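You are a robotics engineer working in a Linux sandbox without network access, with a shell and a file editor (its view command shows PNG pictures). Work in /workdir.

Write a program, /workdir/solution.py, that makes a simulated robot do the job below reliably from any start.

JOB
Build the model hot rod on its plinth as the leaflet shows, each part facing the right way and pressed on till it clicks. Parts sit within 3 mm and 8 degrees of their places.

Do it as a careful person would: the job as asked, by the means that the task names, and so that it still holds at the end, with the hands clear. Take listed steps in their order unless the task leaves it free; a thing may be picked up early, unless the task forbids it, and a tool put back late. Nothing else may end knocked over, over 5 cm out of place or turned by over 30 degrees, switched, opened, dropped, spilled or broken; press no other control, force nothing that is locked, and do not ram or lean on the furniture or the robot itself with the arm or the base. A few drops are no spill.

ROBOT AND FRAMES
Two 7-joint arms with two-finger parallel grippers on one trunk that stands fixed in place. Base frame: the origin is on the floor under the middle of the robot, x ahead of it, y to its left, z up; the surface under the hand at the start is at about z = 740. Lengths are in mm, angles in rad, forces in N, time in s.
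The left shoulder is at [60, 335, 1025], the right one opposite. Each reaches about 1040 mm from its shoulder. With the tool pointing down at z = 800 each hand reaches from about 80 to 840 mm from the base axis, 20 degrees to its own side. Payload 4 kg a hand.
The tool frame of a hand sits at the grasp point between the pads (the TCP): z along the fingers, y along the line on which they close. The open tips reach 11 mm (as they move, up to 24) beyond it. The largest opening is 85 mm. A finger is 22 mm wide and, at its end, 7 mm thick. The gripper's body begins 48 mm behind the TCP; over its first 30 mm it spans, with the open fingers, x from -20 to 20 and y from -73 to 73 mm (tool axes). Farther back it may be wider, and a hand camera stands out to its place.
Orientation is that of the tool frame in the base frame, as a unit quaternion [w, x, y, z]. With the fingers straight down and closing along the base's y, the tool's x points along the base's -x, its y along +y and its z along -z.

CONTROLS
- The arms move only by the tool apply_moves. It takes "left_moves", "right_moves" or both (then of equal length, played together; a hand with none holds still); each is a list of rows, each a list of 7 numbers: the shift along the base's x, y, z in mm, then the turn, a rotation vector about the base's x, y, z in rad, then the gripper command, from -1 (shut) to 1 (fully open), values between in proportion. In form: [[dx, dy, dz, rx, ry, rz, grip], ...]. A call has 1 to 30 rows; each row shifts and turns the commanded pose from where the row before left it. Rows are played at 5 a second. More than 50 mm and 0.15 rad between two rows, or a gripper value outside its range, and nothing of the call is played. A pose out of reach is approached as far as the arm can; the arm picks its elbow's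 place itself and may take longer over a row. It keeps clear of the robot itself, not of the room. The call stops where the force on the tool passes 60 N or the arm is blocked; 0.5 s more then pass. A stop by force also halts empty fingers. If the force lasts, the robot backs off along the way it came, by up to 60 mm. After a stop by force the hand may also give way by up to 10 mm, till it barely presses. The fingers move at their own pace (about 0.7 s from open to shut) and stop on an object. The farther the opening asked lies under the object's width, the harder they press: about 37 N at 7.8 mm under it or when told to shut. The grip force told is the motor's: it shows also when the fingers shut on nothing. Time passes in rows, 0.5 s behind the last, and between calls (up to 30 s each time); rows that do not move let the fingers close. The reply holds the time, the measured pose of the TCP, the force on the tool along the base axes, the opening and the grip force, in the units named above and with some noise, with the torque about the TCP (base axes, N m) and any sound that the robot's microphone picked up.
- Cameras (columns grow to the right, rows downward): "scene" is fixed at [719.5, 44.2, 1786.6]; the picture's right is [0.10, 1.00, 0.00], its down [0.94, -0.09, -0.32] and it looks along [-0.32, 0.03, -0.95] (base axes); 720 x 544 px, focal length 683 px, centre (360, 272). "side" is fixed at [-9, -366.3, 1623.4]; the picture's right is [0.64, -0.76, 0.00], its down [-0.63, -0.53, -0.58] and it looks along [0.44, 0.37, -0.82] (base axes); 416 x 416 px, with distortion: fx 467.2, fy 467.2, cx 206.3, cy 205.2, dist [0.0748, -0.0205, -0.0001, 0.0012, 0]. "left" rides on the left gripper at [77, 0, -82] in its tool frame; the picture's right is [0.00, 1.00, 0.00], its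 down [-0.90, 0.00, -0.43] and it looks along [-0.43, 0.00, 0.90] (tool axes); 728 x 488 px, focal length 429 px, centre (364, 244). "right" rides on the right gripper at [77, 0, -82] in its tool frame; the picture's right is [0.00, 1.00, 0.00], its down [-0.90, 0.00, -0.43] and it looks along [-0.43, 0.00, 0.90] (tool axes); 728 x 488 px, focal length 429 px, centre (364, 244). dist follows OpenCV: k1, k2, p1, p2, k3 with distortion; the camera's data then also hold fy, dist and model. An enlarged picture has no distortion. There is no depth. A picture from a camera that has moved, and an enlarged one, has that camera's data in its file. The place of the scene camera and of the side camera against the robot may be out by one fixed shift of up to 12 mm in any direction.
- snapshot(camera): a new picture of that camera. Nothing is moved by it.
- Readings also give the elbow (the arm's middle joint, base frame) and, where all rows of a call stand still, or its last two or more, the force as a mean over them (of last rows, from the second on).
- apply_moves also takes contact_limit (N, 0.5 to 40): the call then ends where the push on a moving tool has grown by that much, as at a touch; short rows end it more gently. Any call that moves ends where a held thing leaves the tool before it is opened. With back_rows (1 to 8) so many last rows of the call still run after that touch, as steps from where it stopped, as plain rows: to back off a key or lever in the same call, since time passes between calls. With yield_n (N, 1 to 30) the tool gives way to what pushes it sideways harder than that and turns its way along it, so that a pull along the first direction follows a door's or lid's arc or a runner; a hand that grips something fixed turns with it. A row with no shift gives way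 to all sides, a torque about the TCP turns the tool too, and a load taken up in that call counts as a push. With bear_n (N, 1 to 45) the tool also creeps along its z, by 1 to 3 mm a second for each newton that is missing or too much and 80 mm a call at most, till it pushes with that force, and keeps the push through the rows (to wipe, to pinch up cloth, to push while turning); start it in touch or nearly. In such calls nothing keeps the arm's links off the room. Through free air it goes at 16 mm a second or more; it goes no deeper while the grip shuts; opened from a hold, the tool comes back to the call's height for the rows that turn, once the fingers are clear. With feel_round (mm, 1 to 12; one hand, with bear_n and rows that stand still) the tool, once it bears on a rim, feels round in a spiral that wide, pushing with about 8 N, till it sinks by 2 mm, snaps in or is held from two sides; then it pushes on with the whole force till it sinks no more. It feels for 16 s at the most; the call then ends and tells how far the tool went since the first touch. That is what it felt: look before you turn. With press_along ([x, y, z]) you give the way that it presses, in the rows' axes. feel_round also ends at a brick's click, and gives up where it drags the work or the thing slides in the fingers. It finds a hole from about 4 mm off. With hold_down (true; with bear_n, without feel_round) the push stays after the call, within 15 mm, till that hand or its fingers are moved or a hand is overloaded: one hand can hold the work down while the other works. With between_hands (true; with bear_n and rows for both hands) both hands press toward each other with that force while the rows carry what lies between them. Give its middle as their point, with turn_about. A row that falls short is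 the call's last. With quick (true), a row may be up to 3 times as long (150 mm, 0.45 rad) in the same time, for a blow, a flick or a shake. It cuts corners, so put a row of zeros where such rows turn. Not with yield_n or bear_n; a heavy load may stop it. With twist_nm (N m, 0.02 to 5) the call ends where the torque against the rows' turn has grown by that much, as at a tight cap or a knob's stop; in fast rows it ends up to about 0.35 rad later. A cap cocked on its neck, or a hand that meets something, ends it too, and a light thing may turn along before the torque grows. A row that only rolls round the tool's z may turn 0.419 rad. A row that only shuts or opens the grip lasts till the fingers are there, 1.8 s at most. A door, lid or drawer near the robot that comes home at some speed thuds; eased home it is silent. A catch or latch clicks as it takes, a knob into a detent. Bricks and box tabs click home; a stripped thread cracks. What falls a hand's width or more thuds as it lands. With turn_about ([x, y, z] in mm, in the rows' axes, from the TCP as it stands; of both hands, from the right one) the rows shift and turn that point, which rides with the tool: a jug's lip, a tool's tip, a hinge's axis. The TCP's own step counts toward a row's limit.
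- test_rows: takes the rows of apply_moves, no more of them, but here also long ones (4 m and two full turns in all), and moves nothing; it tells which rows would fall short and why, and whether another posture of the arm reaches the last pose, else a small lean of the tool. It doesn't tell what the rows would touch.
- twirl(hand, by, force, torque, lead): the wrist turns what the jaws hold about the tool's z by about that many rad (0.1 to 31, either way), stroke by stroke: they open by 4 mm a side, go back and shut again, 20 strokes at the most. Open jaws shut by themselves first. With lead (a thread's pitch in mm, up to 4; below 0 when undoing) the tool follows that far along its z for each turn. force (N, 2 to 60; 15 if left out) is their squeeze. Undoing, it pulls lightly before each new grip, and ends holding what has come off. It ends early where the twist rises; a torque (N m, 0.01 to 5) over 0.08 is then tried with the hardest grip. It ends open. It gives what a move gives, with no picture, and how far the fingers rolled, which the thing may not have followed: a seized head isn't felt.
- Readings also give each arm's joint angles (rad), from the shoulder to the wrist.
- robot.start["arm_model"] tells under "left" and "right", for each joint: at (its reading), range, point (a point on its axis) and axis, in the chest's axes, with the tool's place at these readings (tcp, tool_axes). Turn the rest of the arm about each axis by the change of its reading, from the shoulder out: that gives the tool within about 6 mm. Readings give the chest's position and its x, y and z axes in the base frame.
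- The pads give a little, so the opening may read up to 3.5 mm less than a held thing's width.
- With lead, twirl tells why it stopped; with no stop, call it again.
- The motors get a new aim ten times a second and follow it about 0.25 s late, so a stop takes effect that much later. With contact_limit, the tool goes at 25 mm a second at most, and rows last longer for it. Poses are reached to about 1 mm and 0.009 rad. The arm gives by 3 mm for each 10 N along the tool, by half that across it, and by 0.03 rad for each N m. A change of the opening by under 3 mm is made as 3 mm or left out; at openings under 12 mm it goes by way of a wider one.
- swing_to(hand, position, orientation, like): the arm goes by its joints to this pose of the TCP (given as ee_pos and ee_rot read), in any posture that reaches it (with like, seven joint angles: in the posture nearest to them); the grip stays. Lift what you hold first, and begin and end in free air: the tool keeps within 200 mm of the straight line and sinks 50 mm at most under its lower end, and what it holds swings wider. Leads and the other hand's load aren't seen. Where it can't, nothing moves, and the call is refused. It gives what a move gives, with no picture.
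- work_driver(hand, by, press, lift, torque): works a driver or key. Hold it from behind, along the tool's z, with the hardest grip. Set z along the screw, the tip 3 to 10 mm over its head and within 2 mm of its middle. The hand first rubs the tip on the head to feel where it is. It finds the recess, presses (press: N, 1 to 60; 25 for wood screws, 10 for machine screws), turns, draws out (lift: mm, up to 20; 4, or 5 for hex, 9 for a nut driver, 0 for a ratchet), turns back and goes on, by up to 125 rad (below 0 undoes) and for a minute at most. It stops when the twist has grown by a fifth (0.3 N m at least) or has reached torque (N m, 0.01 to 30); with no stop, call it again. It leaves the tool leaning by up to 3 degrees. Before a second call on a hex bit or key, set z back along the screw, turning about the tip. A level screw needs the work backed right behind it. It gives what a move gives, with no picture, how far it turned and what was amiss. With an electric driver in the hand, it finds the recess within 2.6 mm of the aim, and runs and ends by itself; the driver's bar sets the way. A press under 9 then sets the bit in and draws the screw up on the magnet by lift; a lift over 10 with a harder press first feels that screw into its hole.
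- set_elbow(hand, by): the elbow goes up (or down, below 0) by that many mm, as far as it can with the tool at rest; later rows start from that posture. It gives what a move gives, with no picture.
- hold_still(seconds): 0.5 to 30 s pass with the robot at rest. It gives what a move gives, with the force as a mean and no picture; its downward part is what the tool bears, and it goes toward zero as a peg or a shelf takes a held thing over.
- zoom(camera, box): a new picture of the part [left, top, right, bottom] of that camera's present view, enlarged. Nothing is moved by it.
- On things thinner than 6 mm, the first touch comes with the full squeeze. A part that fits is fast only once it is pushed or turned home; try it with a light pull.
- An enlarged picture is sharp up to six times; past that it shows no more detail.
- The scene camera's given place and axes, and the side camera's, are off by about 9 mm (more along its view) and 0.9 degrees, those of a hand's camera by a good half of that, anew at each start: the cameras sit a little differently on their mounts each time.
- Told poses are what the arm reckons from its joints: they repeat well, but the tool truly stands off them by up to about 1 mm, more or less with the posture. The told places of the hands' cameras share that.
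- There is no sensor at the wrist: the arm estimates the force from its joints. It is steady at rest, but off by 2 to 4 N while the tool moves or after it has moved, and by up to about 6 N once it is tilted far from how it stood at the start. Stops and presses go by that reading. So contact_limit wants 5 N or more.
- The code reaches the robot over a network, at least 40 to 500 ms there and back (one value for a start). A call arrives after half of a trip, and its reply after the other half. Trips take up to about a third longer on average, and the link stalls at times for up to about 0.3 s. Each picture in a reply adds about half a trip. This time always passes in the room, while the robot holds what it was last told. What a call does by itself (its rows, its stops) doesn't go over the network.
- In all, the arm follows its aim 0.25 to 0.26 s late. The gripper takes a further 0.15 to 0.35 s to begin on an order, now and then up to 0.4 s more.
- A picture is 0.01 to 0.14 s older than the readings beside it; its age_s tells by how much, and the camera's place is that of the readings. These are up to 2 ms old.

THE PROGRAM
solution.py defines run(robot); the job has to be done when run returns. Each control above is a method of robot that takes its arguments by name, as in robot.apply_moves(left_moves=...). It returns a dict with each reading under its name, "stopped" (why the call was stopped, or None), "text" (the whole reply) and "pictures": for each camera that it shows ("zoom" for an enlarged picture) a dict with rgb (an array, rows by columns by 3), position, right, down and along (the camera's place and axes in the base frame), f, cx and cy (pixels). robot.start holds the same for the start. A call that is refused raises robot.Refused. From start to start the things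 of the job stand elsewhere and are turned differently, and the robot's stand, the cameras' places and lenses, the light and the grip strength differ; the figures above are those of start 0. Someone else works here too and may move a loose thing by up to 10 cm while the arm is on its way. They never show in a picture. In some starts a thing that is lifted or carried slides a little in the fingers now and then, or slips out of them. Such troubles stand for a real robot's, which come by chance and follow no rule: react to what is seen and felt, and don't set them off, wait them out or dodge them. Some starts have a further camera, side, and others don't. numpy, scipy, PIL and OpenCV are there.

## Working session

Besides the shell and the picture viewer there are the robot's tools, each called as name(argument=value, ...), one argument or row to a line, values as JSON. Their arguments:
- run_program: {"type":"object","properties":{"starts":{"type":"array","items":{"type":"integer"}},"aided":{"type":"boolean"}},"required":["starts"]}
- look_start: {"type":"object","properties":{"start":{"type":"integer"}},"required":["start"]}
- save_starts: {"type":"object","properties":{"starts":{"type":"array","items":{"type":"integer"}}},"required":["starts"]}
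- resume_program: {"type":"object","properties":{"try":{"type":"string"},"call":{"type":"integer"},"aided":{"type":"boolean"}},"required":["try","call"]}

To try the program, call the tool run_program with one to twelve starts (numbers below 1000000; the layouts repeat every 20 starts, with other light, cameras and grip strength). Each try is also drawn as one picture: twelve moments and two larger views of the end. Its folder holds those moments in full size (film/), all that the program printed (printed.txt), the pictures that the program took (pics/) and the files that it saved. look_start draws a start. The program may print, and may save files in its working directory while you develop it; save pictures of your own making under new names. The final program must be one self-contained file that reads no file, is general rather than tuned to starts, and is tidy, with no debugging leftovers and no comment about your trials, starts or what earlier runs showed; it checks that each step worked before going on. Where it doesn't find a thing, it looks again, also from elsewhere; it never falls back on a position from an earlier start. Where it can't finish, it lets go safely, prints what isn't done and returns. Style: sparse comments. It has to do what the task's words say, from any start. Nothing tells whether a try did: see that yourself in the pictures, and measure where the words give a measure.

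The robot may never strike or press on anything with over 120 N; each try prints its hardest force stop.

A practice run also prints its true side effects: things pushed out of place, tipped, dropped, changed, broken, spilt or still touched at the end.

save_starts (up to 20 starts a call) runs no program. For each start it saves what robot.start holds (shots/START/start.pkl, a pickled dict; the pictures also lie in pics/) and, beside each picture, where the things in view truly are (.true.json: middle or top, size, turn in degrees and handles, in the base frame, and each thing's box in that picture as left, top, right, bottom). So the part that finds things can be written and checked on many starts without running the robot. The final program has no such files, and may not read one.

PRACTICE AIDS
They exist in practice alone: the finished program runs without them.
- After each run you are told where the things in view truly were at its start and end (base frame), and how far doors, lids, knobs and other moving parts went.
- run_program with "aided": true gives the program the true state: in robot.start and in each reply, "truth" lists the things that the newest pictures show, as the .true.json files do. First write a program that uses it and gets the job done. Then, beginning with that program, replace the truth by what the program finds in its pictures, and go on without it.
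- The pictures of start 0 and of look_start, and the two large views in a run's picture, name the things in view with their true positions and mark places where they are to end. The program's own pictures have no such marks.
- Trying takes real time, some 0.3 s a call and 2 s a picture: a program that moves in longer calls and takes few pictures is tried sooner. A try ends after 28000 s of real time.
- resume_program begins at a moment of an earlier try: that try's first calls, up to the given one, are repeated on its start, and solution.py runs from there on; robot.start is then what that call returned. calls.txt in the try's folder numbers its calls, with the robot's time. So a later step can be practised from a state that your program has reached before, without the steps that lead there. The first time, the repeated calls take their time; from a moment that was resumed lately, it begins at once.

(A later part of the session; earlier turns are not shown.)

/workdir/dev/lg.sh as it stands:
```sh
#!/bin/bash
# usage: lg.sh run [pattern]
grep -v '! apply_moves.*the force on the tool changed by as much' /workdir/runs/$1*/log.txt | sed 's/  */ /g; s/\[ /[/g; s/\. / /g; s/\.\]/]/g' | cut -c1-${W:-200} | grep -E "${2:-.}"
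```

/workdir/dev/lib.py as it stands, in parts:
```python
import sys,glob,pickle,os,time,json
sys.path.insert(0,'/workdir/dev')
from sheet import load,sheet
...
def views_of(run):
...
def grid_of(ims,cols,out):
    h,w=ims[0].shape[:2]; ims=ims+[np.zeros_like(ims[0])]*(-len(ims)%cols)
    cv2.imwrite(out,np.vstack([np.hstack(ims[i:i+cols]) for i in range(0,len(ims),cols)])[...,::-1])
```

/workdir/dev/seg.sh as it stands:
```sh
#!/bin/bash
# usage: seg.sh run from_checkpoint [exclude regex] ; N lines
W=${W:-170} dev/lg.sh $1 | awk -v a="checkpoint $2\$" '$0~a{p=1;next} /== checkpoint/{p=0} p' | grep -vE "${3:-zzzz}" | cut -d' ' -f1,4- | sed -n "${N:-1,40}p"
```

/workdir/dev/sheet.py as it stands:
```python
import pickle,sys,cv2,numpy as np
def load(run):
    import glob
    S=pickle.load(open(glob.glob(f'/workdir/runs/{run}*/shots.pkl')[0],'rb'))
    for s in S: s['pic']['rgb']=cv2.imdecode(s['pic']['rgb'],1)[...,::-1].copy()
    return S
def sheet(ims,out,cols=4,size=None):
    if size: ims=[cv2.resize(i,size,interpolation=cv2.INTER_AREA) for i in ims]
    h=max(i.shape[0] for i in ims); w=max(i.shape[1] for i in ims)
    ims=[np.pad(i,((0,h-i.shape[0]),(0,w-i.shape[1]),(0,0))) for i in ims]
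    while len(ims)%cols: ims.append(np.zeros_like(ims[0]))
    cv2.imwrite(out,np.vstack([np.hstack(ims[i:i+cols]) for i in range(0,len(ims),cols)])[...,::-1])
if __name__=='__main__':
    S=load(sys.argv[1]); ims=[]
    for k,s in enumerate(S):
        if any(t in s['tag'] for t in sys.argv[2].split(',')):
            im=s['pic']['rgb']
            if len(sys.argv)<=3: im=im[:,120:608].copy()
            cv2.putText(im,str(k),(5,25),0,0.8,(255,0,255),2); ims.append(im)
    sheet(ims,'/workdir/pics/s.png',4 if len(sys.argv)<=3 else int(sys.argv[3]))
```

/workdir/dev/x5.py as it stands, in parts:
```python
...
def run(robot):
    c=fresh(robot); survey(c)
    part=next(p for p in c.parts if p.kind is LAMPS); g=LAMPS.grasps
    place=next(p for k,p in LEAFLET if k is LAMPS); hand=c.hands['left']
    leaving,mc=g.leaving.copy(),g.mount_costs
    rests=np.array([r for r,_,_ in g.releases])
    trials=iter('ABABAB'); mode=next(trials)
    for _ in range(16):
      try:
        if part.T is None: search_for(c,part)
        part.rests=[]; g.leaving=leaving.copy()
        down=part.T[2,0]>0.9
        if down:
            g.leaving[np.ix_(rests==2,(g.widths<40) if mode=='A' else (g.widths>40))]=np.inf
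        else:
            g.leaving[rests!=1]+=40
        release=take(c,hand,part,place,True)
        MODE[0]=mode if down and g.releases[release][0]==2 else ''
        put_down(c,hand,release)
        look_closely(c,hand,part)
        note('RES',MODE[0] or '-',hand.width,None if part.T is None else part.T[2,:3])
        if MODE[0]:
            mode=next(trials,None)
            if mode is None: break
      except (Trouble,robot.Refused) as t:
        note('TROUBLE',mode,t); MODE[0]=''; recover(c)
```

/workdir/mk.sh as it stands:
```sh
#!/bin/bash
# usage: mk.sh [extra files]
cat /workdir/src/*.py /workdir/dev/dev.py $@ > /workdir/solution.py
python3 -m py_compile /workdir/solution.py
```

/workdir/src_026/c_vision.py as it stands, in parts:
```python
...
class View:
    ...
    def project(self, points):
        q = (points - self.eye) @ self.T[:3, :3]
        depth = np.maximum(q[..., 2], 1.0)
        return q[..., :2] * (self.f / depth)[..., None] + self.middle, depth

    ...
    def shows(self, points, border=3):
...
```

```bash
cd /workdir; for s in 5 6 8 9; do echo == $s; W=90 dev/lg.sh 027_start$s 'RES|TROUBLE|pics' | cut -d' ' -f5- | tr '\n' ';'; echo; done
```

```text
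== 5
RES A 56.74 [0 -0 1];RES - 56.74 [0 0 1];RES - 56.74 None;TROUBLE B no way to take the headlamp bar;TROUBLE B no way to take the headlamp bar;TROUBLE B no way to take the headlamp bar;TROUBLE B no way to take the headlamp bar;TROUBLE B no way to take the headlamp bar;TROUBLE B no way to take the headlamp bar;TROUBLE B no way to take the headlamp bar;TROUBLE B no way to take the headlamp bar;TROUBLE B no way to take the headlamp bar;TROUBLE B no way to take the headlamp bar;TROUBLE B no way to take the headlamp bar;TROUBLE B no way to take the headlamp bar;TROUBLE B no way to take the headlamp bar;
== 6
RES A 56.74 [-0 0 1];RES - 56.74 [-0 -0 1];RES - 56.74 [-0 -0 1];RES - 56.74 [-0 -0 1];RES - 56.74 [0 -0 1];RES - 57.20 [-0 0 1];RES - 56.74 [-0 0 1];RES - 56.74 [-0 0 1];RES - 56.74 [-0 0 1];RES - 56.74 [-0 -0 1];RES - 56.74 [-0 0 1];RES - 56.74 [-0 0 1];RES - 56.74 [-0 0 1];RES - 56.74 [-0 0 1];RES - 56.74 [-0 0 1];RES - 56.74 [-0 0 1];
== 8
TROUBLE A the pictures of the headlamp bar disagree;RES A 56.74 [-0 -0 1];TROUBLE B the left hand did not get through: stopped in row 1 (left hand;RES - 56.74 [0 -0 1];RES - 56.74 [-0 0 1];RES - 56.74 None;RES - 11.50 [-1 -0 -0];RES - 57.73 [-0 0 1];TROUBLE B the headlamp bar is not in the grip;RES - 56.96 [0 0 1];RES - 56.74 [0 -0 1];TROUBLE B the headlamp bar is not in the grip;TROUBLE B the headlamp bar is not where it was;RES - 56.74 [0 0 1];RES - 56.74 [0 -0 1];RES - 56.74 [-0 -0 1];
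== 9
RES - 11.50 [1 0 0];RES A 56.74 [-0 0 1];RES - 56.74 [0 0 1];RES - 56.74 [0 -0 1];RES - 56.74 [-0 -0 1];RES - 56.74 [-0 0 1];RES - 56.74 [-0 0 1];RES - 56.74 [-0 0 1];RES - 56.74 [-0 0 1];RES - 56.74 [-0 0 1];RES - 56.74 [-0 0 1];RES - 56.74 [-0 0 1];RES - 56.74 [-0 0 1];RES - 56.74 [-0 0 1];RES - 56.74 [-0 0 1];RES - 56.74 [0 0 1];
```

```bash
cd /workdir; N=9,32 W=150 dev/seg.sh 027_start5 m0zz 'xx' ; W=160 dev/lg.sh 027_start5 | awk '/RES A/{p=1} p' | cut -d' ' -f1,4- | head -32
```

```text
155 v27 RES A 56.74 [0 -0 1]
155 v27 plan headlamp bar left 50.67 up [0 -0 1] tilt 29.94 w 56.74 room 8.56 [1 0 0]
163 v29 examine headlamp bar 0.66 (0.72 0.01) (182 182 169 139 130)
163 v29 plan headlamp bar left 50.25 up [0 0 1] tilt 29.99 w 56.74 room 8.84 [1 0 0]
168 v29 grip 57.40 56.74 38.00 [1.2 -0.9 -0.8]
170 v29 carry 2 [-47 219 136] [-21 406 161]
174 v30 hold [0.68 0.7 0.72 0.74] 0 [0 0 0] [0 0 0]
177 v30 fed 2.38 [-0.41 0.24 2.38] [-1.9 1.7 3.4]
188 v32 examine headlamp bar 0.64 (1.21 0.00) (154 153 137 79 62)
188 v32 RES - 56.74 [0 0 1]
188 v32 plan headlamp bar left 50.73 up [0 0 1] tilt 29.98 w 56.74 room 12.00 [1 0 0]
196 v34 examine headlamp bar 0.69 (0.50 0.00) (190 169 169 126 104)
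196 v34 plan headlamp bar left 50.18 up [0 -0 1] tilt 29.97 w 56.74 room 12.00 [1 0 0]
201 v34 grip 57.40 56.74 37.60 [-1 1.3 2.5]
203 v34 carry 1 [-48 405 135] [-47 406 141]
206 v35 hold [0.45 0.7 0.73 0.73] 1 [-0.45 0.03 -0.41] [0.46 0.07 -0.65]
207 v35 ! apply_moves stopped in row 1 (left hand): the held thing left the tool; the commanded pose is now the measured one 
212 v35 fed 2.81 [0.27 -0.24 2.81] [-2.5 0.2 3.8]
223 v37 examine headlamp bar -0.14 (27.74 1.15) (-19 -22 -22 -25 -26)
223 v37 RES - 56.74 None
252 v41 refused [-1.1 -0.54 -1.25 1.83 -0.07 1.05 -0.09] [-1.16 -0.66 -1.39 1.84 -0.1 1.06 -0.16]
258 v41 refused [-1.32 -0.64 -1.32 1.76 0.14 1.4 -0.09] [-1.16 -0.66 -1.39 1.84 -0.1 1.06 -0.16]
264 v41 refused [-1.15 -0.65 -1.37 1.85 -0.05 1.05 -0.23] [-1.16 -0.66 -1.39 1.84 -0.1 1.06 -0.16]
268 v41 refused [-0.91 -0.76 -1.3 1.99 -0.05 0.83 -0.34] [-1.16 -0.66 -1.39 1.84 -0.1 1.06 -0.16]
320 v49 car 0.38 (0.38 0.35 0.32) [-0.31 0.1 0.53] [-0.09 -0.07 -0.08]
443 v69 car 0.53 (0.53) [0.6 0.09 -0.65] [0.03 0.06 0.13]
536 v84 found headlamp bar [1074.9 674.9 761 ][164 -3 63]
536 v84 TROUBLE B no way to take the headlamp bar
539 v84 TROUBLE B no way to take the headlamp bar
542 v84 TROUBLE B no way to take the headlamp bar
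545 v84 TROUBLE B no way to take the headlamp bar
548 v84 TROUBLE B no way to take the headlamp bar
```

```bash
cd /workdir; ls runs/027_start5 runs/027_start5/film; python3 - <<'E'
import sys; sys.path.insert(0,'/workdir/dev')
from lib import *
get,R,F=views_of('027_start5')
p=np.array([[703.,301,747]]); ims=[]
for k in range(35,84):
    v=get(k)
    if v.shows(p,20)[0]:
        uv,d=v.project(p); r=70*v.f/d[0]; s=150/r
        im=cv2.warpAffine(v.rgb,np.array([[s,0,150-uv[0,0]*s],[0,s,150-uv[0,1]*s]]),(300,300)); cv2.putText(im,str(k),(4,16),0,0.5,(255,0,255),1); ims.append(im)
print(len(ims)); grid_of(ims[:12],4,'pics/a.png')
E
```

```text
runs/027_start5:
calls.txt
film
film.png
fits.pkl
log.txt
pics
printed.txt
solution.py
views.pkl

runs/027_start5/film:
00_0s.png
01_30s.png
02_72s.png
03_104s.png
04_143s.png
05_228s.png
06_294s.png
07_414s.png
08_512s.png
09_642s.png
10_886s.png
11_934s.png
14
```

View /workdir/pics/a.png

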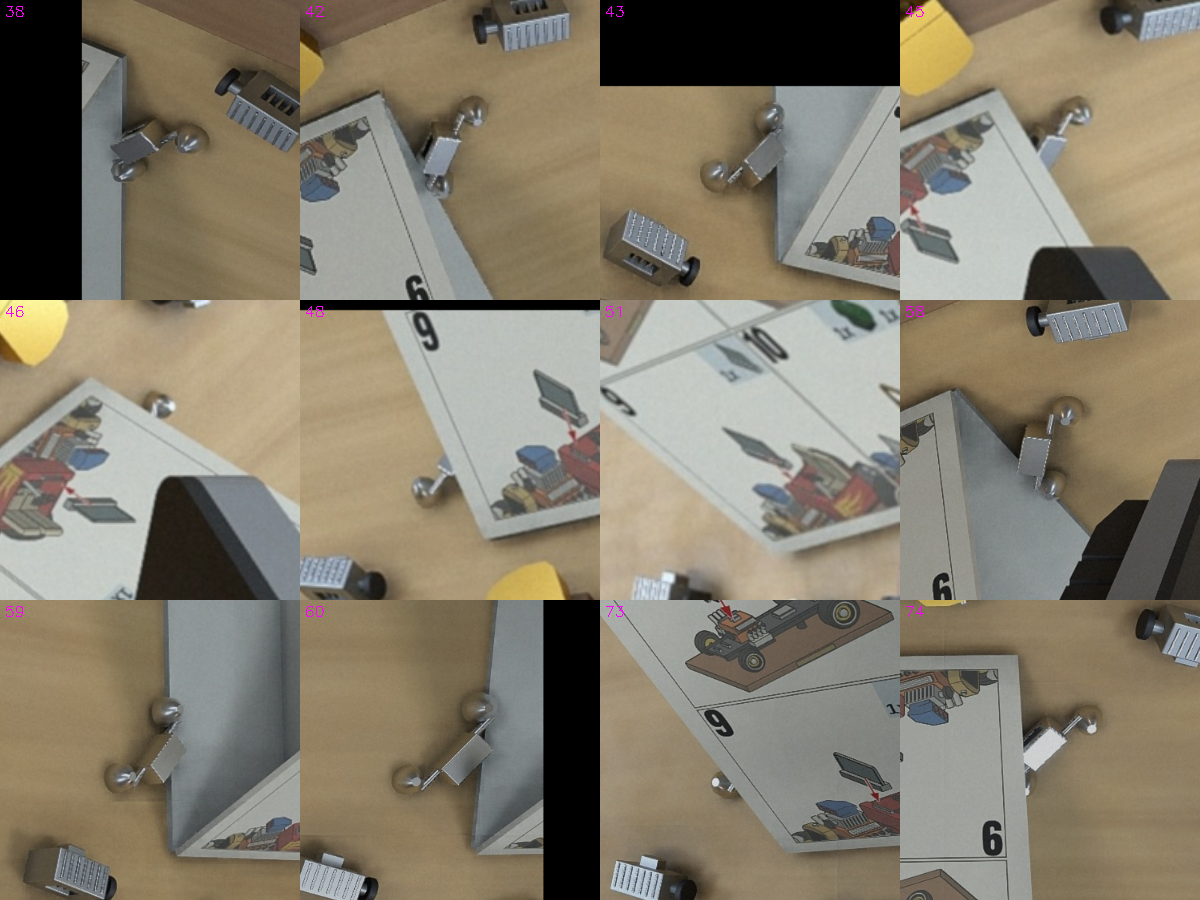

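```bash
cd /workdir; W=150 dev/lg.sh 027_start8 | grep -B7 -E "56.74 None" | cut -d' ' -f1,4- ; sed -i "s/trials=iter('ABABAB')/trials=iter('BBBBB')/; s/        MODE\[0\]=mode if down/        if not down: part.routes.to_go=np.array([60.,0,60])\n        MODE[0]=mode if down/; s/for _ in range(16)/for _ in range(12)/" dev/x5.py; sed -i "s/        part.rests=\[\]; g.leaving=leaving.copy()/        part.rests=[]; g.leaving=leaving.copy()\n        if part.T is None: break/" dev/x5.py; ./mk.sh dev/x5.py
```

```text
303 v56 plan headlamp bar left 50.53 up [0 -0 1] tilt 29.98 w 56.74 room 12.00 [1 0 0]
308 v56 grip 57.20 56.74 41.30 [2.6 0.1 1.6]
310 v56 carry 1 [100 448 136] [101 449 142]
313 v57 hold [0.45 0.74 0.74 0.76] 1 [-0.43 0.29 -0.37] [-0.02 0.01 -0.06]
314 v57 ! apply_moves stopped in row 3 (left hand): the held thing left the tool; the commanded pose is now the measured one 
317 v57 fed 2.13 [-0.17 0.27 2.13] [0.3 0 4.9]
328 v59 examine headlamp bar -0.16 (28.57 2.78) (-23 -38 -40 -40 -41)
328 v59 RES - 56.74 None
```

run_program(
  starts=[5,6,8,9],
)

```text
start 5: the program ran to its end; ended at 1107 s after 664 calls; force stops 0; side effects: none; picture: runs/028_start5/film.png
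truly, at the start (base frame, mm): chassis plinth middle [495.0, 122.0, 767.0], turned -2.0 degrees; narrow wheel middle [355.0, 401.0, 768.0], turned -96.0 degrees; narrow wheel middle [345.0, 312.0, 768.0], turned -96.0 degrees; wide wheel middle [358.0, -178.0, 773.0], turned -97.0 degrees; wide wheel middle [347.0, -267.0, 773.0], turned -97.0 degrees; engine block middle [542.0, 259.0, 766.0], turned 46.0 degrees; ribbed blower middle [645.0, 353.0, 750.0], turned 75.0 degrees; air scoop middle [575.0, 478.0, 754.0], turned 71.0 degrees; radiator middle [605.0, 251.0, 754.0], turned 1.0 degrees; headlamp bar middle [455.0, 378.0, 754.0], turned 39.0 degrees; exhaust stack middle [519.0, 423.0, 755.0], turned -159.0 degrees; exhaust stack middle [587.0, 406.0, 765.0], turned -91.0 degrees; car body middle [451.0, -126.0, 766.0], turned 145.0 degrees; bucket seat middle [553.0, -313.0, 759.0], turned 12.0 degrees; bucket seat middle [579.0, -360.0, 755.0], turned -57.0 degrees; steering column middle [517.0, -257.0, 758.0], turned 36.0 degrees
truly, at the end (base frame, mm): chassis plinth middle [495.0, 122.0, 767.0], turned -2.0 degrees; narrow wheel middle [355.0, 401.0, 768.0], turned -96.0 degrees; narrow wheel middle [345.0, 312.0, 768.0], turned -96.0 degrees; wide wheel middle [358.0, -178.0, 773.0], turned -97.0 degrees; wide wheel middle [347.0, -267.0, 773.0], turned -97.0 degrees; engine block middle [542.0, 257.0, 766.0], turned 47.0 degrees; ribbed blower middle [645.0, 353.0, 750.0], turned 75.0 degrees; air scoop middle [575.0, 478.0, 754.0], turned 70.0 degrees; radiator middle [605.0, 250.0, 754.0], turned 2.0 degrees; headlamp bar middle [467.0, 517.0, 751.0], turned 148.0 degrees; exhaust stack middle [517.0, 421.0, 755.0], turned -159.0 degrees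; exhaust stack middle [585.0, 405.0, 765.0], turned -90.0 degrees; car body middle [451.0, -126.0, 766.0], turned 145.0 degrees; bucket seat middle [553.0, -313.0, 759.0], turned 12.0 degrees; bucket seat middle [579.0, -360.0, 755.0], turned -57.0 degrees; steering column middle [517.0, -257.0, 758.0], turned 36.0 degrees

start 6: the program ran to its end; ended at 967 s after 514 calls; force stops 0; side effects: none; picture: runs/028_start6/film.png
truly, at the start (base frame, mm): chassis plinth middle [364.0, 14.0, 767.0], turned -42.0 degrees; narrow wheel middle [246.0, 312.0, 768.0], turned -74.0 degrees; narrow wheel middle [272.0, 225.0, 768.0], turned -74.0 degrees; wide wheel middle [266.0, -248.0, 773.0], turned -83.0 degrees; wide wheel middle [277.0, -337.0, 773.0], turned -83.0 degrees; engine block middle [367.0, 240.0, 766.0], turned -92.0 degrees; ribbed blower middle [375.0, 303.0, 758.0], turned -130.0 degrees; air scoop middle [341.0, 435.0, 757.0], turned 12.0 degrees; radiator middle [441.0, 204.0, 754.0], turned -96.0 degrees; headlamp bar middle [506.0, 232.0, 754.0], turned -158.0 degrees; exhaust stack middle [489.0, 379.0, 755.0], turned -180.0 degrees; exhaust stack middle [306.0, 263.0, 747.0], turned -64.0 degrees; car body middle [380.0, -205.0, 766.0], turned -90.0 degrees; bucket seat middle [486.0, -371.0, 759.0], turned -106.0 degrees; bucket seat middle [428.0, -347.0, 759.0], turned -78.0 degrees; steering column middle [355.0, -342.0, 758.0], turned -169.0 degrees
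truly, at the end (base frame, mm): chassis plinth middle [364.0, 14.0, 767.0], turned -42.0 degrees; narrow wheel middle [246.0, 312.0, 768.0], turned -74.0 degrees; narrow wheel middle [272.0, 225.0, 768.0], turned -74.0 degrees; wide wheel middle [266.0, -248.0, 773.0], turned -83.0 degrees; wide wheel middle [277.0, -337.0, 773.0], turned -83.0 degrees; engine block middle [367.0, 240.0, 766.0], turned -92.0 degrees; ribbed blower middle [375.0, 302.0, 758.0], turned -130.0 degrees; air scoop middle [341.0, 435.0, 757.0], turned 12.0 degrees; radiator middle [441.0, 204.0, 754.0], turned -96.0 degrees; headlamp bar middle [456.0, 484.0, 751.0], turned -60.0 degrees; exhaust stack middle [489.0, 379.0, 755.0], turned -180.0 degrees; exhaust stack middle [306.0, 263.0, 747.0], turned -65.0 degrees; car body middle [380.0, -205.0, 766.0], turned -90.0 degrees; bucket seat middle [486.0, -371.0, 759.0], turned -106.0 degrees; bucket seat middle [428.0, -347.0, 759.0], turned -78.0 degrees; steering column middle [355.0, -342.0, 758.0], turned -169.0 degrees

start 8: the program ran to its end; ended at 951 s after 473 calls; force stops 0; side effects: none; picture: runs/028_start8/film.png
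truly, at the start (base frame, mm): chassis plinth middle [420.0, 129.0, 767.0], turned -148.0 degrees; narrow wheel middle [303.0, 451.0, 768.0], turned -89.0 degrees; narrow wheel middle [305.0, 361.0, 768.0], turned -89.0 degrees; wide wheel middle [312.0, -74.0, 773.0], turned -89.0 degrees; wide wheel middle [314.0, -164.0, 773.0], turned -89.0 degrees; engine block middle [380.0, 362.0, 766.0], turned 35.0 degrees; ribbed blower middle [586.0, 365.0, 755.0], turned -49.0 degrees; air scoop middle [414.0, 550.0, 751.0], turned -22.0 degrees; radiator middle [475.0, 376.0, 754.0], turned 52.0 degrees; headlamp bar middle [366.0, 427.0, 750.0], turned 179.0 degrees; exhaust stack middle [434.0, 481.0, 755.0], turned 7.0 degrees; exhaust stack middle [543.0, 465.0, 765.0], turned -90.0 degrees; car body middle [430.0, -105.0, 766.0], turned -90.0 degrees; bucket seat middle [480.0, -322.0, 751.0], turned 46.0 degrees; bucket seat middle [371.0, -269.0, 759.0], turned -78.0 degrees; steering column middle [423.0, -300.0, 754.0], turned 34.0 degrees
truly, at the end (base frame, mm): chassis plinth middle [420.0, 129.0, 767.0], turned -148.0 degrees; narrow wheel middle [303.0, 451.0, 768.0], turned -89.0 degrees; narrow wheel middle [305.0, 361.0, 768.0], turned -89.0 degrees; wide wheel middle [312.0, -74.0, 773.0], turned -89.0 degrees; wide wheel middle [314.0, -164.0, 773.0], turned -89.0 degrees; engine block middle [380.0, 361.0, 766.0], turned 34.0 degrees; ribbed blower middle [586.0, 363.0, 756.0], turned -46.0 degrees; air scoop middle [414.0, 550.0, 751.0], turned -22.0 degrees; radiator middle [476.0, 373.0, 754.0], turned 51.0 degrees; headlamp bar middle [535.0, 576.0, 751.0], turned -120.0 degrees; exhaust stack middle [436.0, 479.0, 755.0], turned 6.0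 degrees; exhaust stack middle [545.0, 462.0, 765.0], turned -91.0 degrees; car body middle [430.0, -105.0, 766.0], turned -90.0 degrees; bucket seat middle [480.0, -322.0, 751.0], turned 46.0 degrees; bucket seat middle [371.0, -269.0, 759.0], turned -78.0 degrees; steering column middle [423.0, -300.0, 754.0], turned 34.0 degrees

start 9: the program ran to its end; ended at 1143 s after 628 calls; force stops 0; side effects: none; picture: runs/028_start9/film.png
truly, at the start (base frame, mm): chassis plinth middle [427.0, 29.0, 767.0], turned 173.0 degrees; narrow wheel middle [292.0, 332.0, 768.0], turned -94.0 degrees; narrow wheel middle [286.0, 242.0, 768.0], turned -94.0 degrees; wide wheel middle [288.0, -181.0, 773.0], turned -89.0 degrees; wide wheel middle [289.0, -271.0, 773.0], turned -89.0 degrees; engine block middle [379.0, 254.0, 766.0], turned -36.0 degrees; ribbed blower middle [520.0, 333.0, 758.0], turned 11.0 degrees; air scoop middle [535.0, 505.0, 751.0], turned 139.0 degrees; radiator middle [458.0, 324.0, 754.0], turned -32.0 degrees; headlamp bar middle [551.0, 248.0, 754.0], turned 26.0 degrees; exhaust stack middle [494.0, 425.0, 755.0], turned 66.0 degrees; exhaust stack middle [543.0, 415.0, 765.0], turned -90.0 degrees; car body middle [430.0, -155.0, 766.0], turned -90.0 degrees; bucket seat middle [515.0, -260.0, 759.0], turned -143.0 degrees; bucket seat middle [415.0, -278.0, 759.0], turned -169.0 degrees; steering column middle [542.0, -321.0, 758.0], turned -20.0 degrees
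truly, at the end (base frame, mm): chassis plinth middle [427.0, 29.0, 767.0], turned 173.0 degrees; narrow wheel middle [292.0, 332.0, 768.0], turned -94.0 degrees; narrow wheel middle [286.0, 242.0, 768.0], turned -94.0 degrees; wide wheel middle [288.0, -181.0, 773.0], turned -89.0 degrees; wide wheel middle [289.0, -271.0, 773.0], turned -89.0 degrees; engine block middle [379.0, 254.0, 766.0], turned -36.0 degrees; ribbed blower middle [520.0, 333.0, 758.0], turned 11.0 degrees; air scoop middle [535.0, 505.0, 751.0], turned 139.0 degrees; radiator middle [458.0, 324.0, 754.0], turned -32.0 degrees; headlamp bar middle [425.0, 511.0, 746.0], turned -59.0 degrees; exhaust stack middle [494.0, 425.0, 755.0], turned 66.0 degrees; exhaust stack middle [543.0, 415.0, 765.0], turned -90.0 degrees; car body middle [430.0, -155.0, 766.0], turned -90.0 degrees; bucket seat middle [515.0, -260.0, 759.0], turned -143.0 degrees; bucket seat middle [415.0, -278.0, 759.0], turned -169.0 degrees; steering column middle [542.0, -321.0, 758.0], turned -20.0 degrees
```

```bash
cd /workdir; for s in 5 6 8 9; do echo == $s; W=110 dev/lg.sh 028_start$s 'RES|TROUBLE|left the tool' | cut -d' ' -f5- | cut -c1-45| tr '\n' ';'; echo; done; for s in 5 8; do W=150 dev/lg.sh 028_start$s 'fed|grip|hold' | cut -d' ' -f1,5- | head -14; done
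```

```text
== 5
RES B 21.40 [1 0 0];RES B 21.40 [1 0 0];RES B 21.40 [-0 -0 1];! swing_to stopped (left hand): the held thin;TROUBLE B the left arm was stopped: stopped (;RES - 11.50 [1 0 0];RES B 21.40 [-0 -0 1];RES - 56.74 [1 0 0];! swing_to stopped (left hand): the held thin;TROUBLE B the left arm was stopped: stopped (;RES B 21.40 [-0 0 1];
== 6
RES B 21.40 [1 -0 0];RES B 21.40 [-0 0 1];! apply_moves stopped in row 3 (left hand): t;TROUBLE B the left hand did not get through: ;RES B 21.40 None;! swing_to stopped (left hand): the held thin;TROUBLE B the left arm was stopped: stopped (;RES - 56.74 [1 0 0];RES B 21.40 [1 0 0];RES B 21.40 [-0 0 1];
== 8
RES B 21.40 [0 0 1];TROUBLE B the headlamp bar is not in the grip;RES - 56.74 [1 0 0];RES B 21.40 [1 -0 0];RES - 11.50 [1 0 0];RES B 21.40 [0 0 1];RES - 56.74 [1 0 0];RES B 21.40 [0 0 1];RES - 56.74 [1 0 0];RES B 21.40 [0 -0 1];
== 9
RES - 11.50 [1 0 0];RES B 21.40 [1 0 -0];RES B 21.40 [-0 -0 1];TROUBLE B the headlamp bar is not in the grip;TROUBLE B the headlamp bar is not where it wa;! swing_to stopped (left hand): the held thin;TROUBLE B the left arm was stopped: stopped (;RES B 21.40 [-0 0 1];! apply_moves stopped in row 2 (left hand): t;RES - 56.74 None;RES - 11.50 [1 -0 0];RES B 21.40 [-0 -0 1];RES - 56.74 [1 0 0];RES B 21.40 [1 -0 -0];
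136 grip 22.00 21.40 38.10 [0.5 -3.4 1.2]
142 hold [0.2 0.51 0.57 0.66] 3 [-0.58 0.66 -2.07] [1.51 -1.05 1.76]
148 hold [0.2 0.63 0.64 0.58] 1 [0.68 -0.12 0.62] [0.01 0.08 -0.02]
151 fed 3.51 [0.3 0.2 3.5] [-0.3 -1.7 3.6]
180 grip 22.00 21.40 37.80 [-1.3 -2 -1.3]
188 hold [0.4 0.55 0.55 0.71] 3 [0.76 1.78 -1.27] [0.34 -0.25 1.34]
191 hold [0.71 0.75 0.75 0.75] 1 [-0.07 -0.09 -0.06] [0.05 0.01 -0.05]
193 fed 3.31 [0.1 0.1 3.3] [2.5 0.1 1 ]
222 grip 22.00 21.40 37.70 [-2.2 -1.9 -2.8]
229 hold [0.46 0.71 0.72 0.77] 1 [-0.13 0.81 -0.15] [-0.04 -0.06 0.05]
232 fed 2.56 [0.14 0.05 2.56] [-0.3 -1.7 4.1]
261 grip 57.70 56.74 37.10 [3.8 -0.5 -1.2]
484 grip 12.10 11.50 37.30 [0.8 0.6 -0.2]
490 hold [0.56 0.72 0.68 0.71] 1 [0.87 0.04 0.67] [-0.09 -0.06 0.03]
138 grip 22.00 21.40 42.20 [-0.8 0 0.2]
146 hold [0.54 0.62 0.64 0.68] 1 [-0.11 -0.33 -0.09] [-0.02 -0.07 0.04]
149 fed 2.47 [0.19 0.12 2.47] [0.3 -0.3 2.3]
179 grip 0.00 56.74 32.20 [0.5 0.7 3.5]
180 TROUBLE B the headlamp bar is not in the grip
203 grip 56.80 56.74 41.10 [1.3 -0.8 -0.8]
210 hold [0.45 0.67 0.71 0.7 ] 2 [-0.08 -0.8 -0.07] [1.58 -0.12 -0.23]
213 fed 2.49 [0.36 -0.19 2.49] [0 -1.2 6 ]
236 grip 22.00 21.40 41.40 [0.7 0.3 0.4]
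242 hold [0.04 0.56 0.61 0.64] 2 [-1.44 -0.71 -0.79] [0.22 -2.18 0.11]
244 fed 1.88 [-0.09 0.78 1.88] [-0.6 -2 4.4]
272 grip 12.00 11.50 41.80 [2.3 0.4 0.7]
278 hold [0.33 0.68 0.69 0.76] 1 [-0.19 0.73 -0.14] [0 0.01 -0.11]
280 fed 2.17 [0.8 0.1 2.17] [1.7 -0.5 1.7]
```

```bash
cd /workdir; python3 - <<'E'
import sys,re; sys.path.insert(0,'/workdir/dev')
from lib import *
ims=[]
for run,want in (('028_start5',(0,1,2)),('028_start6',(0,1)),('028_start9',(0,))):
    get,R,F=views_of(run); L=open(f'runs/{run}/log.txt').read()
    P=re.findall(r'pics (\d+)\n(?:.*\n)*?.*RES B 21.40 (.*)',L)
    for i in want:
        k,res=int(P[i][0]),P[i][1]
        for j in (k-1,k,k+1):
            v=get(j); h,w=v.rgb.shape[:2]
            if j<k: p=(v.tool@v.rec['held'][1])[:3,3]; hold=v.rec['held'][1]
            elif j==k: p=(v.tool@hold)[:3,3]
            uv,d=v.project(p[None]+[0,0,6]); s=100/(36*v.f/d[0])
            im=cv2.warpAffine(v.rgb,np.array([[s,0,100-uv[0,0]*s],[0,s,75-uv[0,1]*s]]),(200,150)); im=(255*(im/255.)**.7).astype('u1'); cv2.putText(im,f'{j} {res}',(4,12),0,0.4,(255,0,255),1); ims.append(im)
grid_of([cv2.resize(i,None,fx=1.3,fy=1.3) for i in ims],6,'pics/a.png')
E
```

```text
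(no output)
```

View /workdir/pics/a.png

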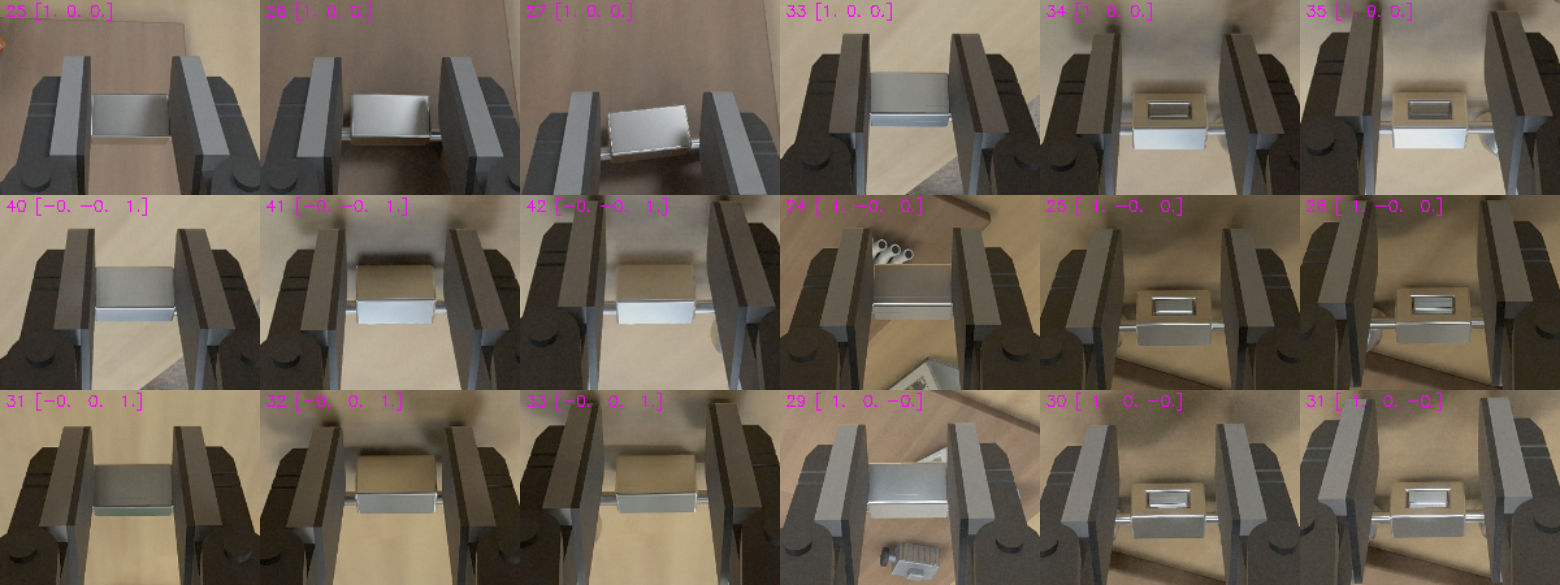

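```bash
cd /workdir; for s in 5 6 8 9; do W=150 dev/lg.sh 028_start$s ' grip |left the tool|RES' | awk '/ grip /{g=$6" "$7} /left the tool/{printf "%s lost;", g} /RES B.*None/{printf "%s None;", g}'; echo; done; W=170 dev/lg.sh 028_start6 | grep -B12 'RES B 21.40 None' | cut -d' ' -f1,4-
```

```text
57.70 56.74 lost;57.70 56.74 lost;22.00 21.40 lost;22.00 21.40 lost;
57.60 56.74 lost;57.60 56.74 lost;21.90 21.40 None;57.10 56.74 lost;57.10 56.74 lost;

57.40 56.74 lost;57.40 56.74 lost;57.70 56.74 lost;
213 v38 TROUBLE B the left hand did not get through: stopped in row 3 (left hand): the held thing left the tool; the commanded pose is now the measured one
241 v42 found headlamp bar [403.2 603.9 746.3][69 -70 69]
248 v44 examine headlamp bar 0.56 (1.24 0.00) (152 132 132 129 128)
248 v44 plan headlamp bar left 31.75 up [1 -0 -0] tilt 60.03 w 21.40 room 12.00 [0.26 0 0.97]
258 v46 examine headlamp bar 0.76 (2.35 0.01) (210 210 194 193 124)
258 v46 plan headlamp bar left 31.42 up [1 0 0] tilt 59.97 w 21.40 room 12.00 [0.26 0 0.97]
263 v46 grip 21.90 21.40 37.80 [-2.2 -0.6 0.5]
265 v46 carry 2 [42 487 137] [196 811 557]
271 v47 hold [0.55 0.69 0.68 0.68] 1 [0.14 -0.47 0.15] [0.02 -0.07 -0.03]
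274 v47 fed 1.81 [0.02 0.61 1.81] [-0.6 -0.6 7 ]
280 v49 pics 47
291 v51 examine headlamp bar 0.24 (10.98 1.57) (65 64 44 36 33)
291 v51 RES B 21.40 None
```

```bash
cd /workdir; python3 - <<'E'
import re,glob,numpy as np
A=[]
for f in glob.glob('runs/02[678]_*/log.txt'):
    for l in open(f):
        if ' carry ' in l:
            v=[float(x) for x in re.findall(r'-?\d+\.?',l.split('carry')[1])]; A.append(v)
A=np.array(A); print(len(A))
for name,c in (('legs',A[:,0]),('minx',-A[:,1]),('maxx',A[:,4]),('|y|',np.maximum(abs(A[:,2]),abs(A[:,5]))),('maxz',A[:,6])):
    print(name,np.percentile(c,[50,75,90,95,98,100]))
E
for f in runs/026*/log.txt; do grep -H -E "left the tool|slipped|thud" $f | cut -c1-110; done
```

```text
371
legs [2. 2. 2. 3. 3. 3.]
minx [ 23.   60.5 125.  147.5 170.2 311. ]
maxx [ 71.  107.  148.  210.5 259.  370. ]
|y| [394.  468.5 512.  522.  565.4 811. ]
maxz [206.  246.5 357.  386.  502.8 768. ]
runs/026_start4/log.txt:146 t226 r214 v24    ! swing_to stopped (right hand): the held thing left the tool; th
runs/026_start4/log.txt:146 t227 r214 v24 TROUBLE the right arm was stopped: stopped (right hand): the held th
runs/026_start4/log.txt:543 t959 r634 v83    ! swing_to stopped (left hand): the held thing left the tool; the
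runs/026_start4/log.txt:543 t962 r634 v83 TROUBLE the left arm was stopped: stopped (left hand): the held thin
runs/026_start5/log.txt:285 t468 r349 v45    ! swing_to stopped (left hand): the held thing left the tool; the
runs/026_start5/log.txt:285 t473 r349 v45 TROUBLE the left arm was stopped: stopped (left hand): the held thin
runs/026_start5/log.txt:979 t1639 r977 v157    ! hold_still None thud
runs/026_start5/log.txt:981 t1640 r979 v158    ! apply_moves stopped in row 1 (left hand): the held thing left
runs/026_start5/log.txt:981 t1642 r979 v158 TROUBLE the left hand did not get through: stopped in row 1 (left 
runs/026_start6/log.txt:1831 t3288 r1772 v302    ! apply_moves stopped in row 3 (right hand): the held thing l
runs/026_start6/log.txt:1834 t3295 r1775 v302 TROUBLE the roll bar has slipped out
runs/026_start6/log.txt:2585 t4506 r2336 v419    ! swing_to stopped (right hand): the held thing left the tool
runs/026_start6/log.txt:2585 t4510 r2336 v419 TROUBLE the right arm was stopped: stopped (right hand): the hel
runs/026_start7/log.txt:527 t962 r616 v86    ! swing_to stopped (left hand): the held thing left the tool; the
runs/026_start7/log.txt:527 t964 r616 v86 TROUBLE the left arm was stopped: stopped (left hand): the held thin
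runs/026_start9/log.txt:760 t1235 r791 v124    ! swing_to stopped (right hand): the held thing left the tool; 
runs/026_start9/log.txt:760 t1238 r791 v124 TROUBLE the right arm was stopped: stopped (right hand): the held 
runs/026_start9/log.txt:1087 t1786 r1073 v179    ! swing_to stopped (right hand): the held thing left the tool
runs/026_start9/log.txt:1087 t1789 r1073 v179 TROUBLE the right arm was stopped: stopped (right hand): the hel
```

```bash
cd /workdir; for s in 4 5 6 7 9; do echo "== $s"; W=130 dev/lg.sh 026_start$s | awk '/ carry /{c=$0} / plan /{p=$6" "$7} /left the tool|slipped/&&/TROUBLE/{sub(/^[^ ]* [^ ]* [^ ]* /,"",c); print $1,p,c; w=1} / found /&&w{$2="";$3="";print "    ",$0; w=0}'; tail -1 runs/026_start$s/printed.txt | cut -c1-100; done; grep -n "left the tool" -B1 -A3 runs/026_start5/calls.txt | head -12 | cut -c1-250; sed -n 283,287p runs/026_start5/calls.txt | cut -c1-250
```

```text
== 4
146 narrow wheel v24 carry 2 [-146 -89 124] [-8 172 211]
     176   v28 found narrow wheel [286.5 196.9 757.9][-28 -163 5]
543 exhaust left v83 carry 2 [-9 -47 138] [76 305 240]
     573   v87 found exhaust [546.8 31.2 746.7][80 24 27]
Not done, because the exhaust could not be put on. Still to go on: exhaust, blower, air scoop, headl
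== 5
285 wide wheel v45 carry 2 [-136 -299 125] [79 68 217]
     315   v49 found wide wheel [489.7 22.3 741.6][0 0 -19]
981 radiator left v157 carry 2 [7 129 139] [107 210 151]
     1009   v162 found radiator [490.1 286.6 753.9][-86 -56 -87]
The hot rod is built.
== 6
1834 roll bar v302 carry 2 [63 -299 170] [107 -64 262]
     2456   v398 found roll bar [407.9 -69.8 794.9][21 27 -44]
2585 roll bar v419 carry 2 [-7 -248 156] [282 33 621]
     2615   v423 found roll bar [480.1 1.3 747.1][-130 -3 -122]
Not done, because the roll bar could not be put on. Still to go on: roll bar
== 7
527 exhaust left v86 carry 2 [18 -36 139] [81 392 250]
     554   v90 found exhaust [650.4 291.3 754 ][82 -17 -20]
Not done, because the air scoop could not be put on. Still to go on: air scoop, headlamp bar, radiat
== 9
760 air scoop v124 carry 2 [38 -417 126] [271 -8 307]
     787   v128 found air scoop [496.6 -363 740.4][-0 -0 125]
1087 steering column v179 carry 3 [-14 -465 124] [123 -343 187]
     1115   v183 found steering column [332.3 -424.3 747.4][48 65 -62]
Not done, because the steering column could not be put on. Still to go on: steering column, seat, se
283 467.2 s apply_moves
284 468.2 s apply_moves
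285 472.7 s swing_to
286 474.3 s hold_still
287 475.1 s apply_moves
```

```bash
cd /workdir; for s in 5 6 8 9; do N=1,400 W=100 dev/seg.sh 026_start$s m9 'carry|car |off |press' | awk '/ grip /{printf "%s ", $5} END{print ""}'; tail -1 runs/026_start$s/printed.txt | cut -c1-80; done; for r in 5 6 8 9; do W=150 dev/lg.sh 028_start$r 'fed|RES B' | grep -B1 'RES B' | cut -d' ' -f5- | grep -v '^--' | paste - - ; done
```

```text
11.50 21.40 21.40 11.50 21.40 11.40 
The hot rod is built.
11.50 21.40 21.40 11.50 21.40 21.40 11.50 21.40 21.40 21.40 21.40 11.40 
Not done, because the roll bar could not be put on. Still to go on: roll bar
21.40 11.50 21.40 11.50 21.40 11.50 21.40 11.50 21.40 11.50 21.40 11.40 
The hot rod is built.
11.50 21.40 11.40 
Not done, because the steering column could not be put on. Still to go on: steer
fed 3.51 [0.3 0.2 3.5] [-0.3 -1.7 3.6]	RES B 21.40 [1 0 0]
fed 3.31 [0.1 0.1 3.3] [2.5 0.1 1 ]	RES B 21.40 [1 0 0]
fed 2.56 [0.14 0.05 2.56] [-0.3 -1.7 4.1]	RES B 21.40 [-0 -0 1]
fed 2.01 [0.87 -0.43 2.01] [2.1 0.3 3.8]	RES B 21.40 [-0 -0 1]
fed 2.30 [0.52 0.07 2.3 ] [-2 -1.3 3.5]	RES B 21.40 [-0 0 1]
fed 1.97 [0.81 0.9 1.97] [-1.8 -1 6.9]	RES B 21.40 [1 -0 0]
fed 2.49 [0.58 0.14 2.49] [-0.9 0.8 6.4]	RES B 21.40 [-0 0 1]
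fed 1.81 [0.02 0.61 1.81] [-0.6 -0.6 7 ]	RES B 21.40 None
fed 3.09 [0.7 0.2 3.1] [-1.5 0.8 7.5]	RES B 21.40 [1 0 0]
fed 3.16 [0.3 0.1 3.2] [-2.7 -2.4 7 ]	RES B 21.40 [-0 0 1]
fed 2.47 [0.19 0.12 2.47] [0.3 -0.3 2.3]	RES B 21.40 [0 0 1]
fed 1.88 [-0.09 0.78 1.88] [-0.6 -2 4.4]	RES B 21.40 [1 -0 0]
fed 2.24 [0.07 0.2 2.24] [1.9 -1.8 4 ]	RES B 21.40 [0 0 1]
fed 2.45 [-0.32 0.09 2.45] [0.6 -2.3 4.4]	RES B 21.40 [0 0 1]
fed 2.48 [0.28 -0.4 2.48] [-0.1 -1.4 2.7]	RES B 21.40 [0 -0 1]
fed 4.18 [-0.3 -0.3 4.2] [-0.2 -2 5.4]	RES B 21.40 [1 0 -0]
fed 3.38 [0.7 0.2 3.4] [-0.7 0.1 6.1]	RES B 21.40 [-0 -0 1]
fed 2.74 [-0.07 0.55 2.74] [0.2 0.9 5.7]	RES B 21.40 [-0 0 1]
fed 2.75 [0.42 0.7 2.75] [0.2 -0.1 6.5]	RES B 21.40 [-0 -0 1]
fed 2.66 [0.37 0.15 2.66] [1.9 -0.5 6.4]	RES B 21.40 [1 -0 -0]
```

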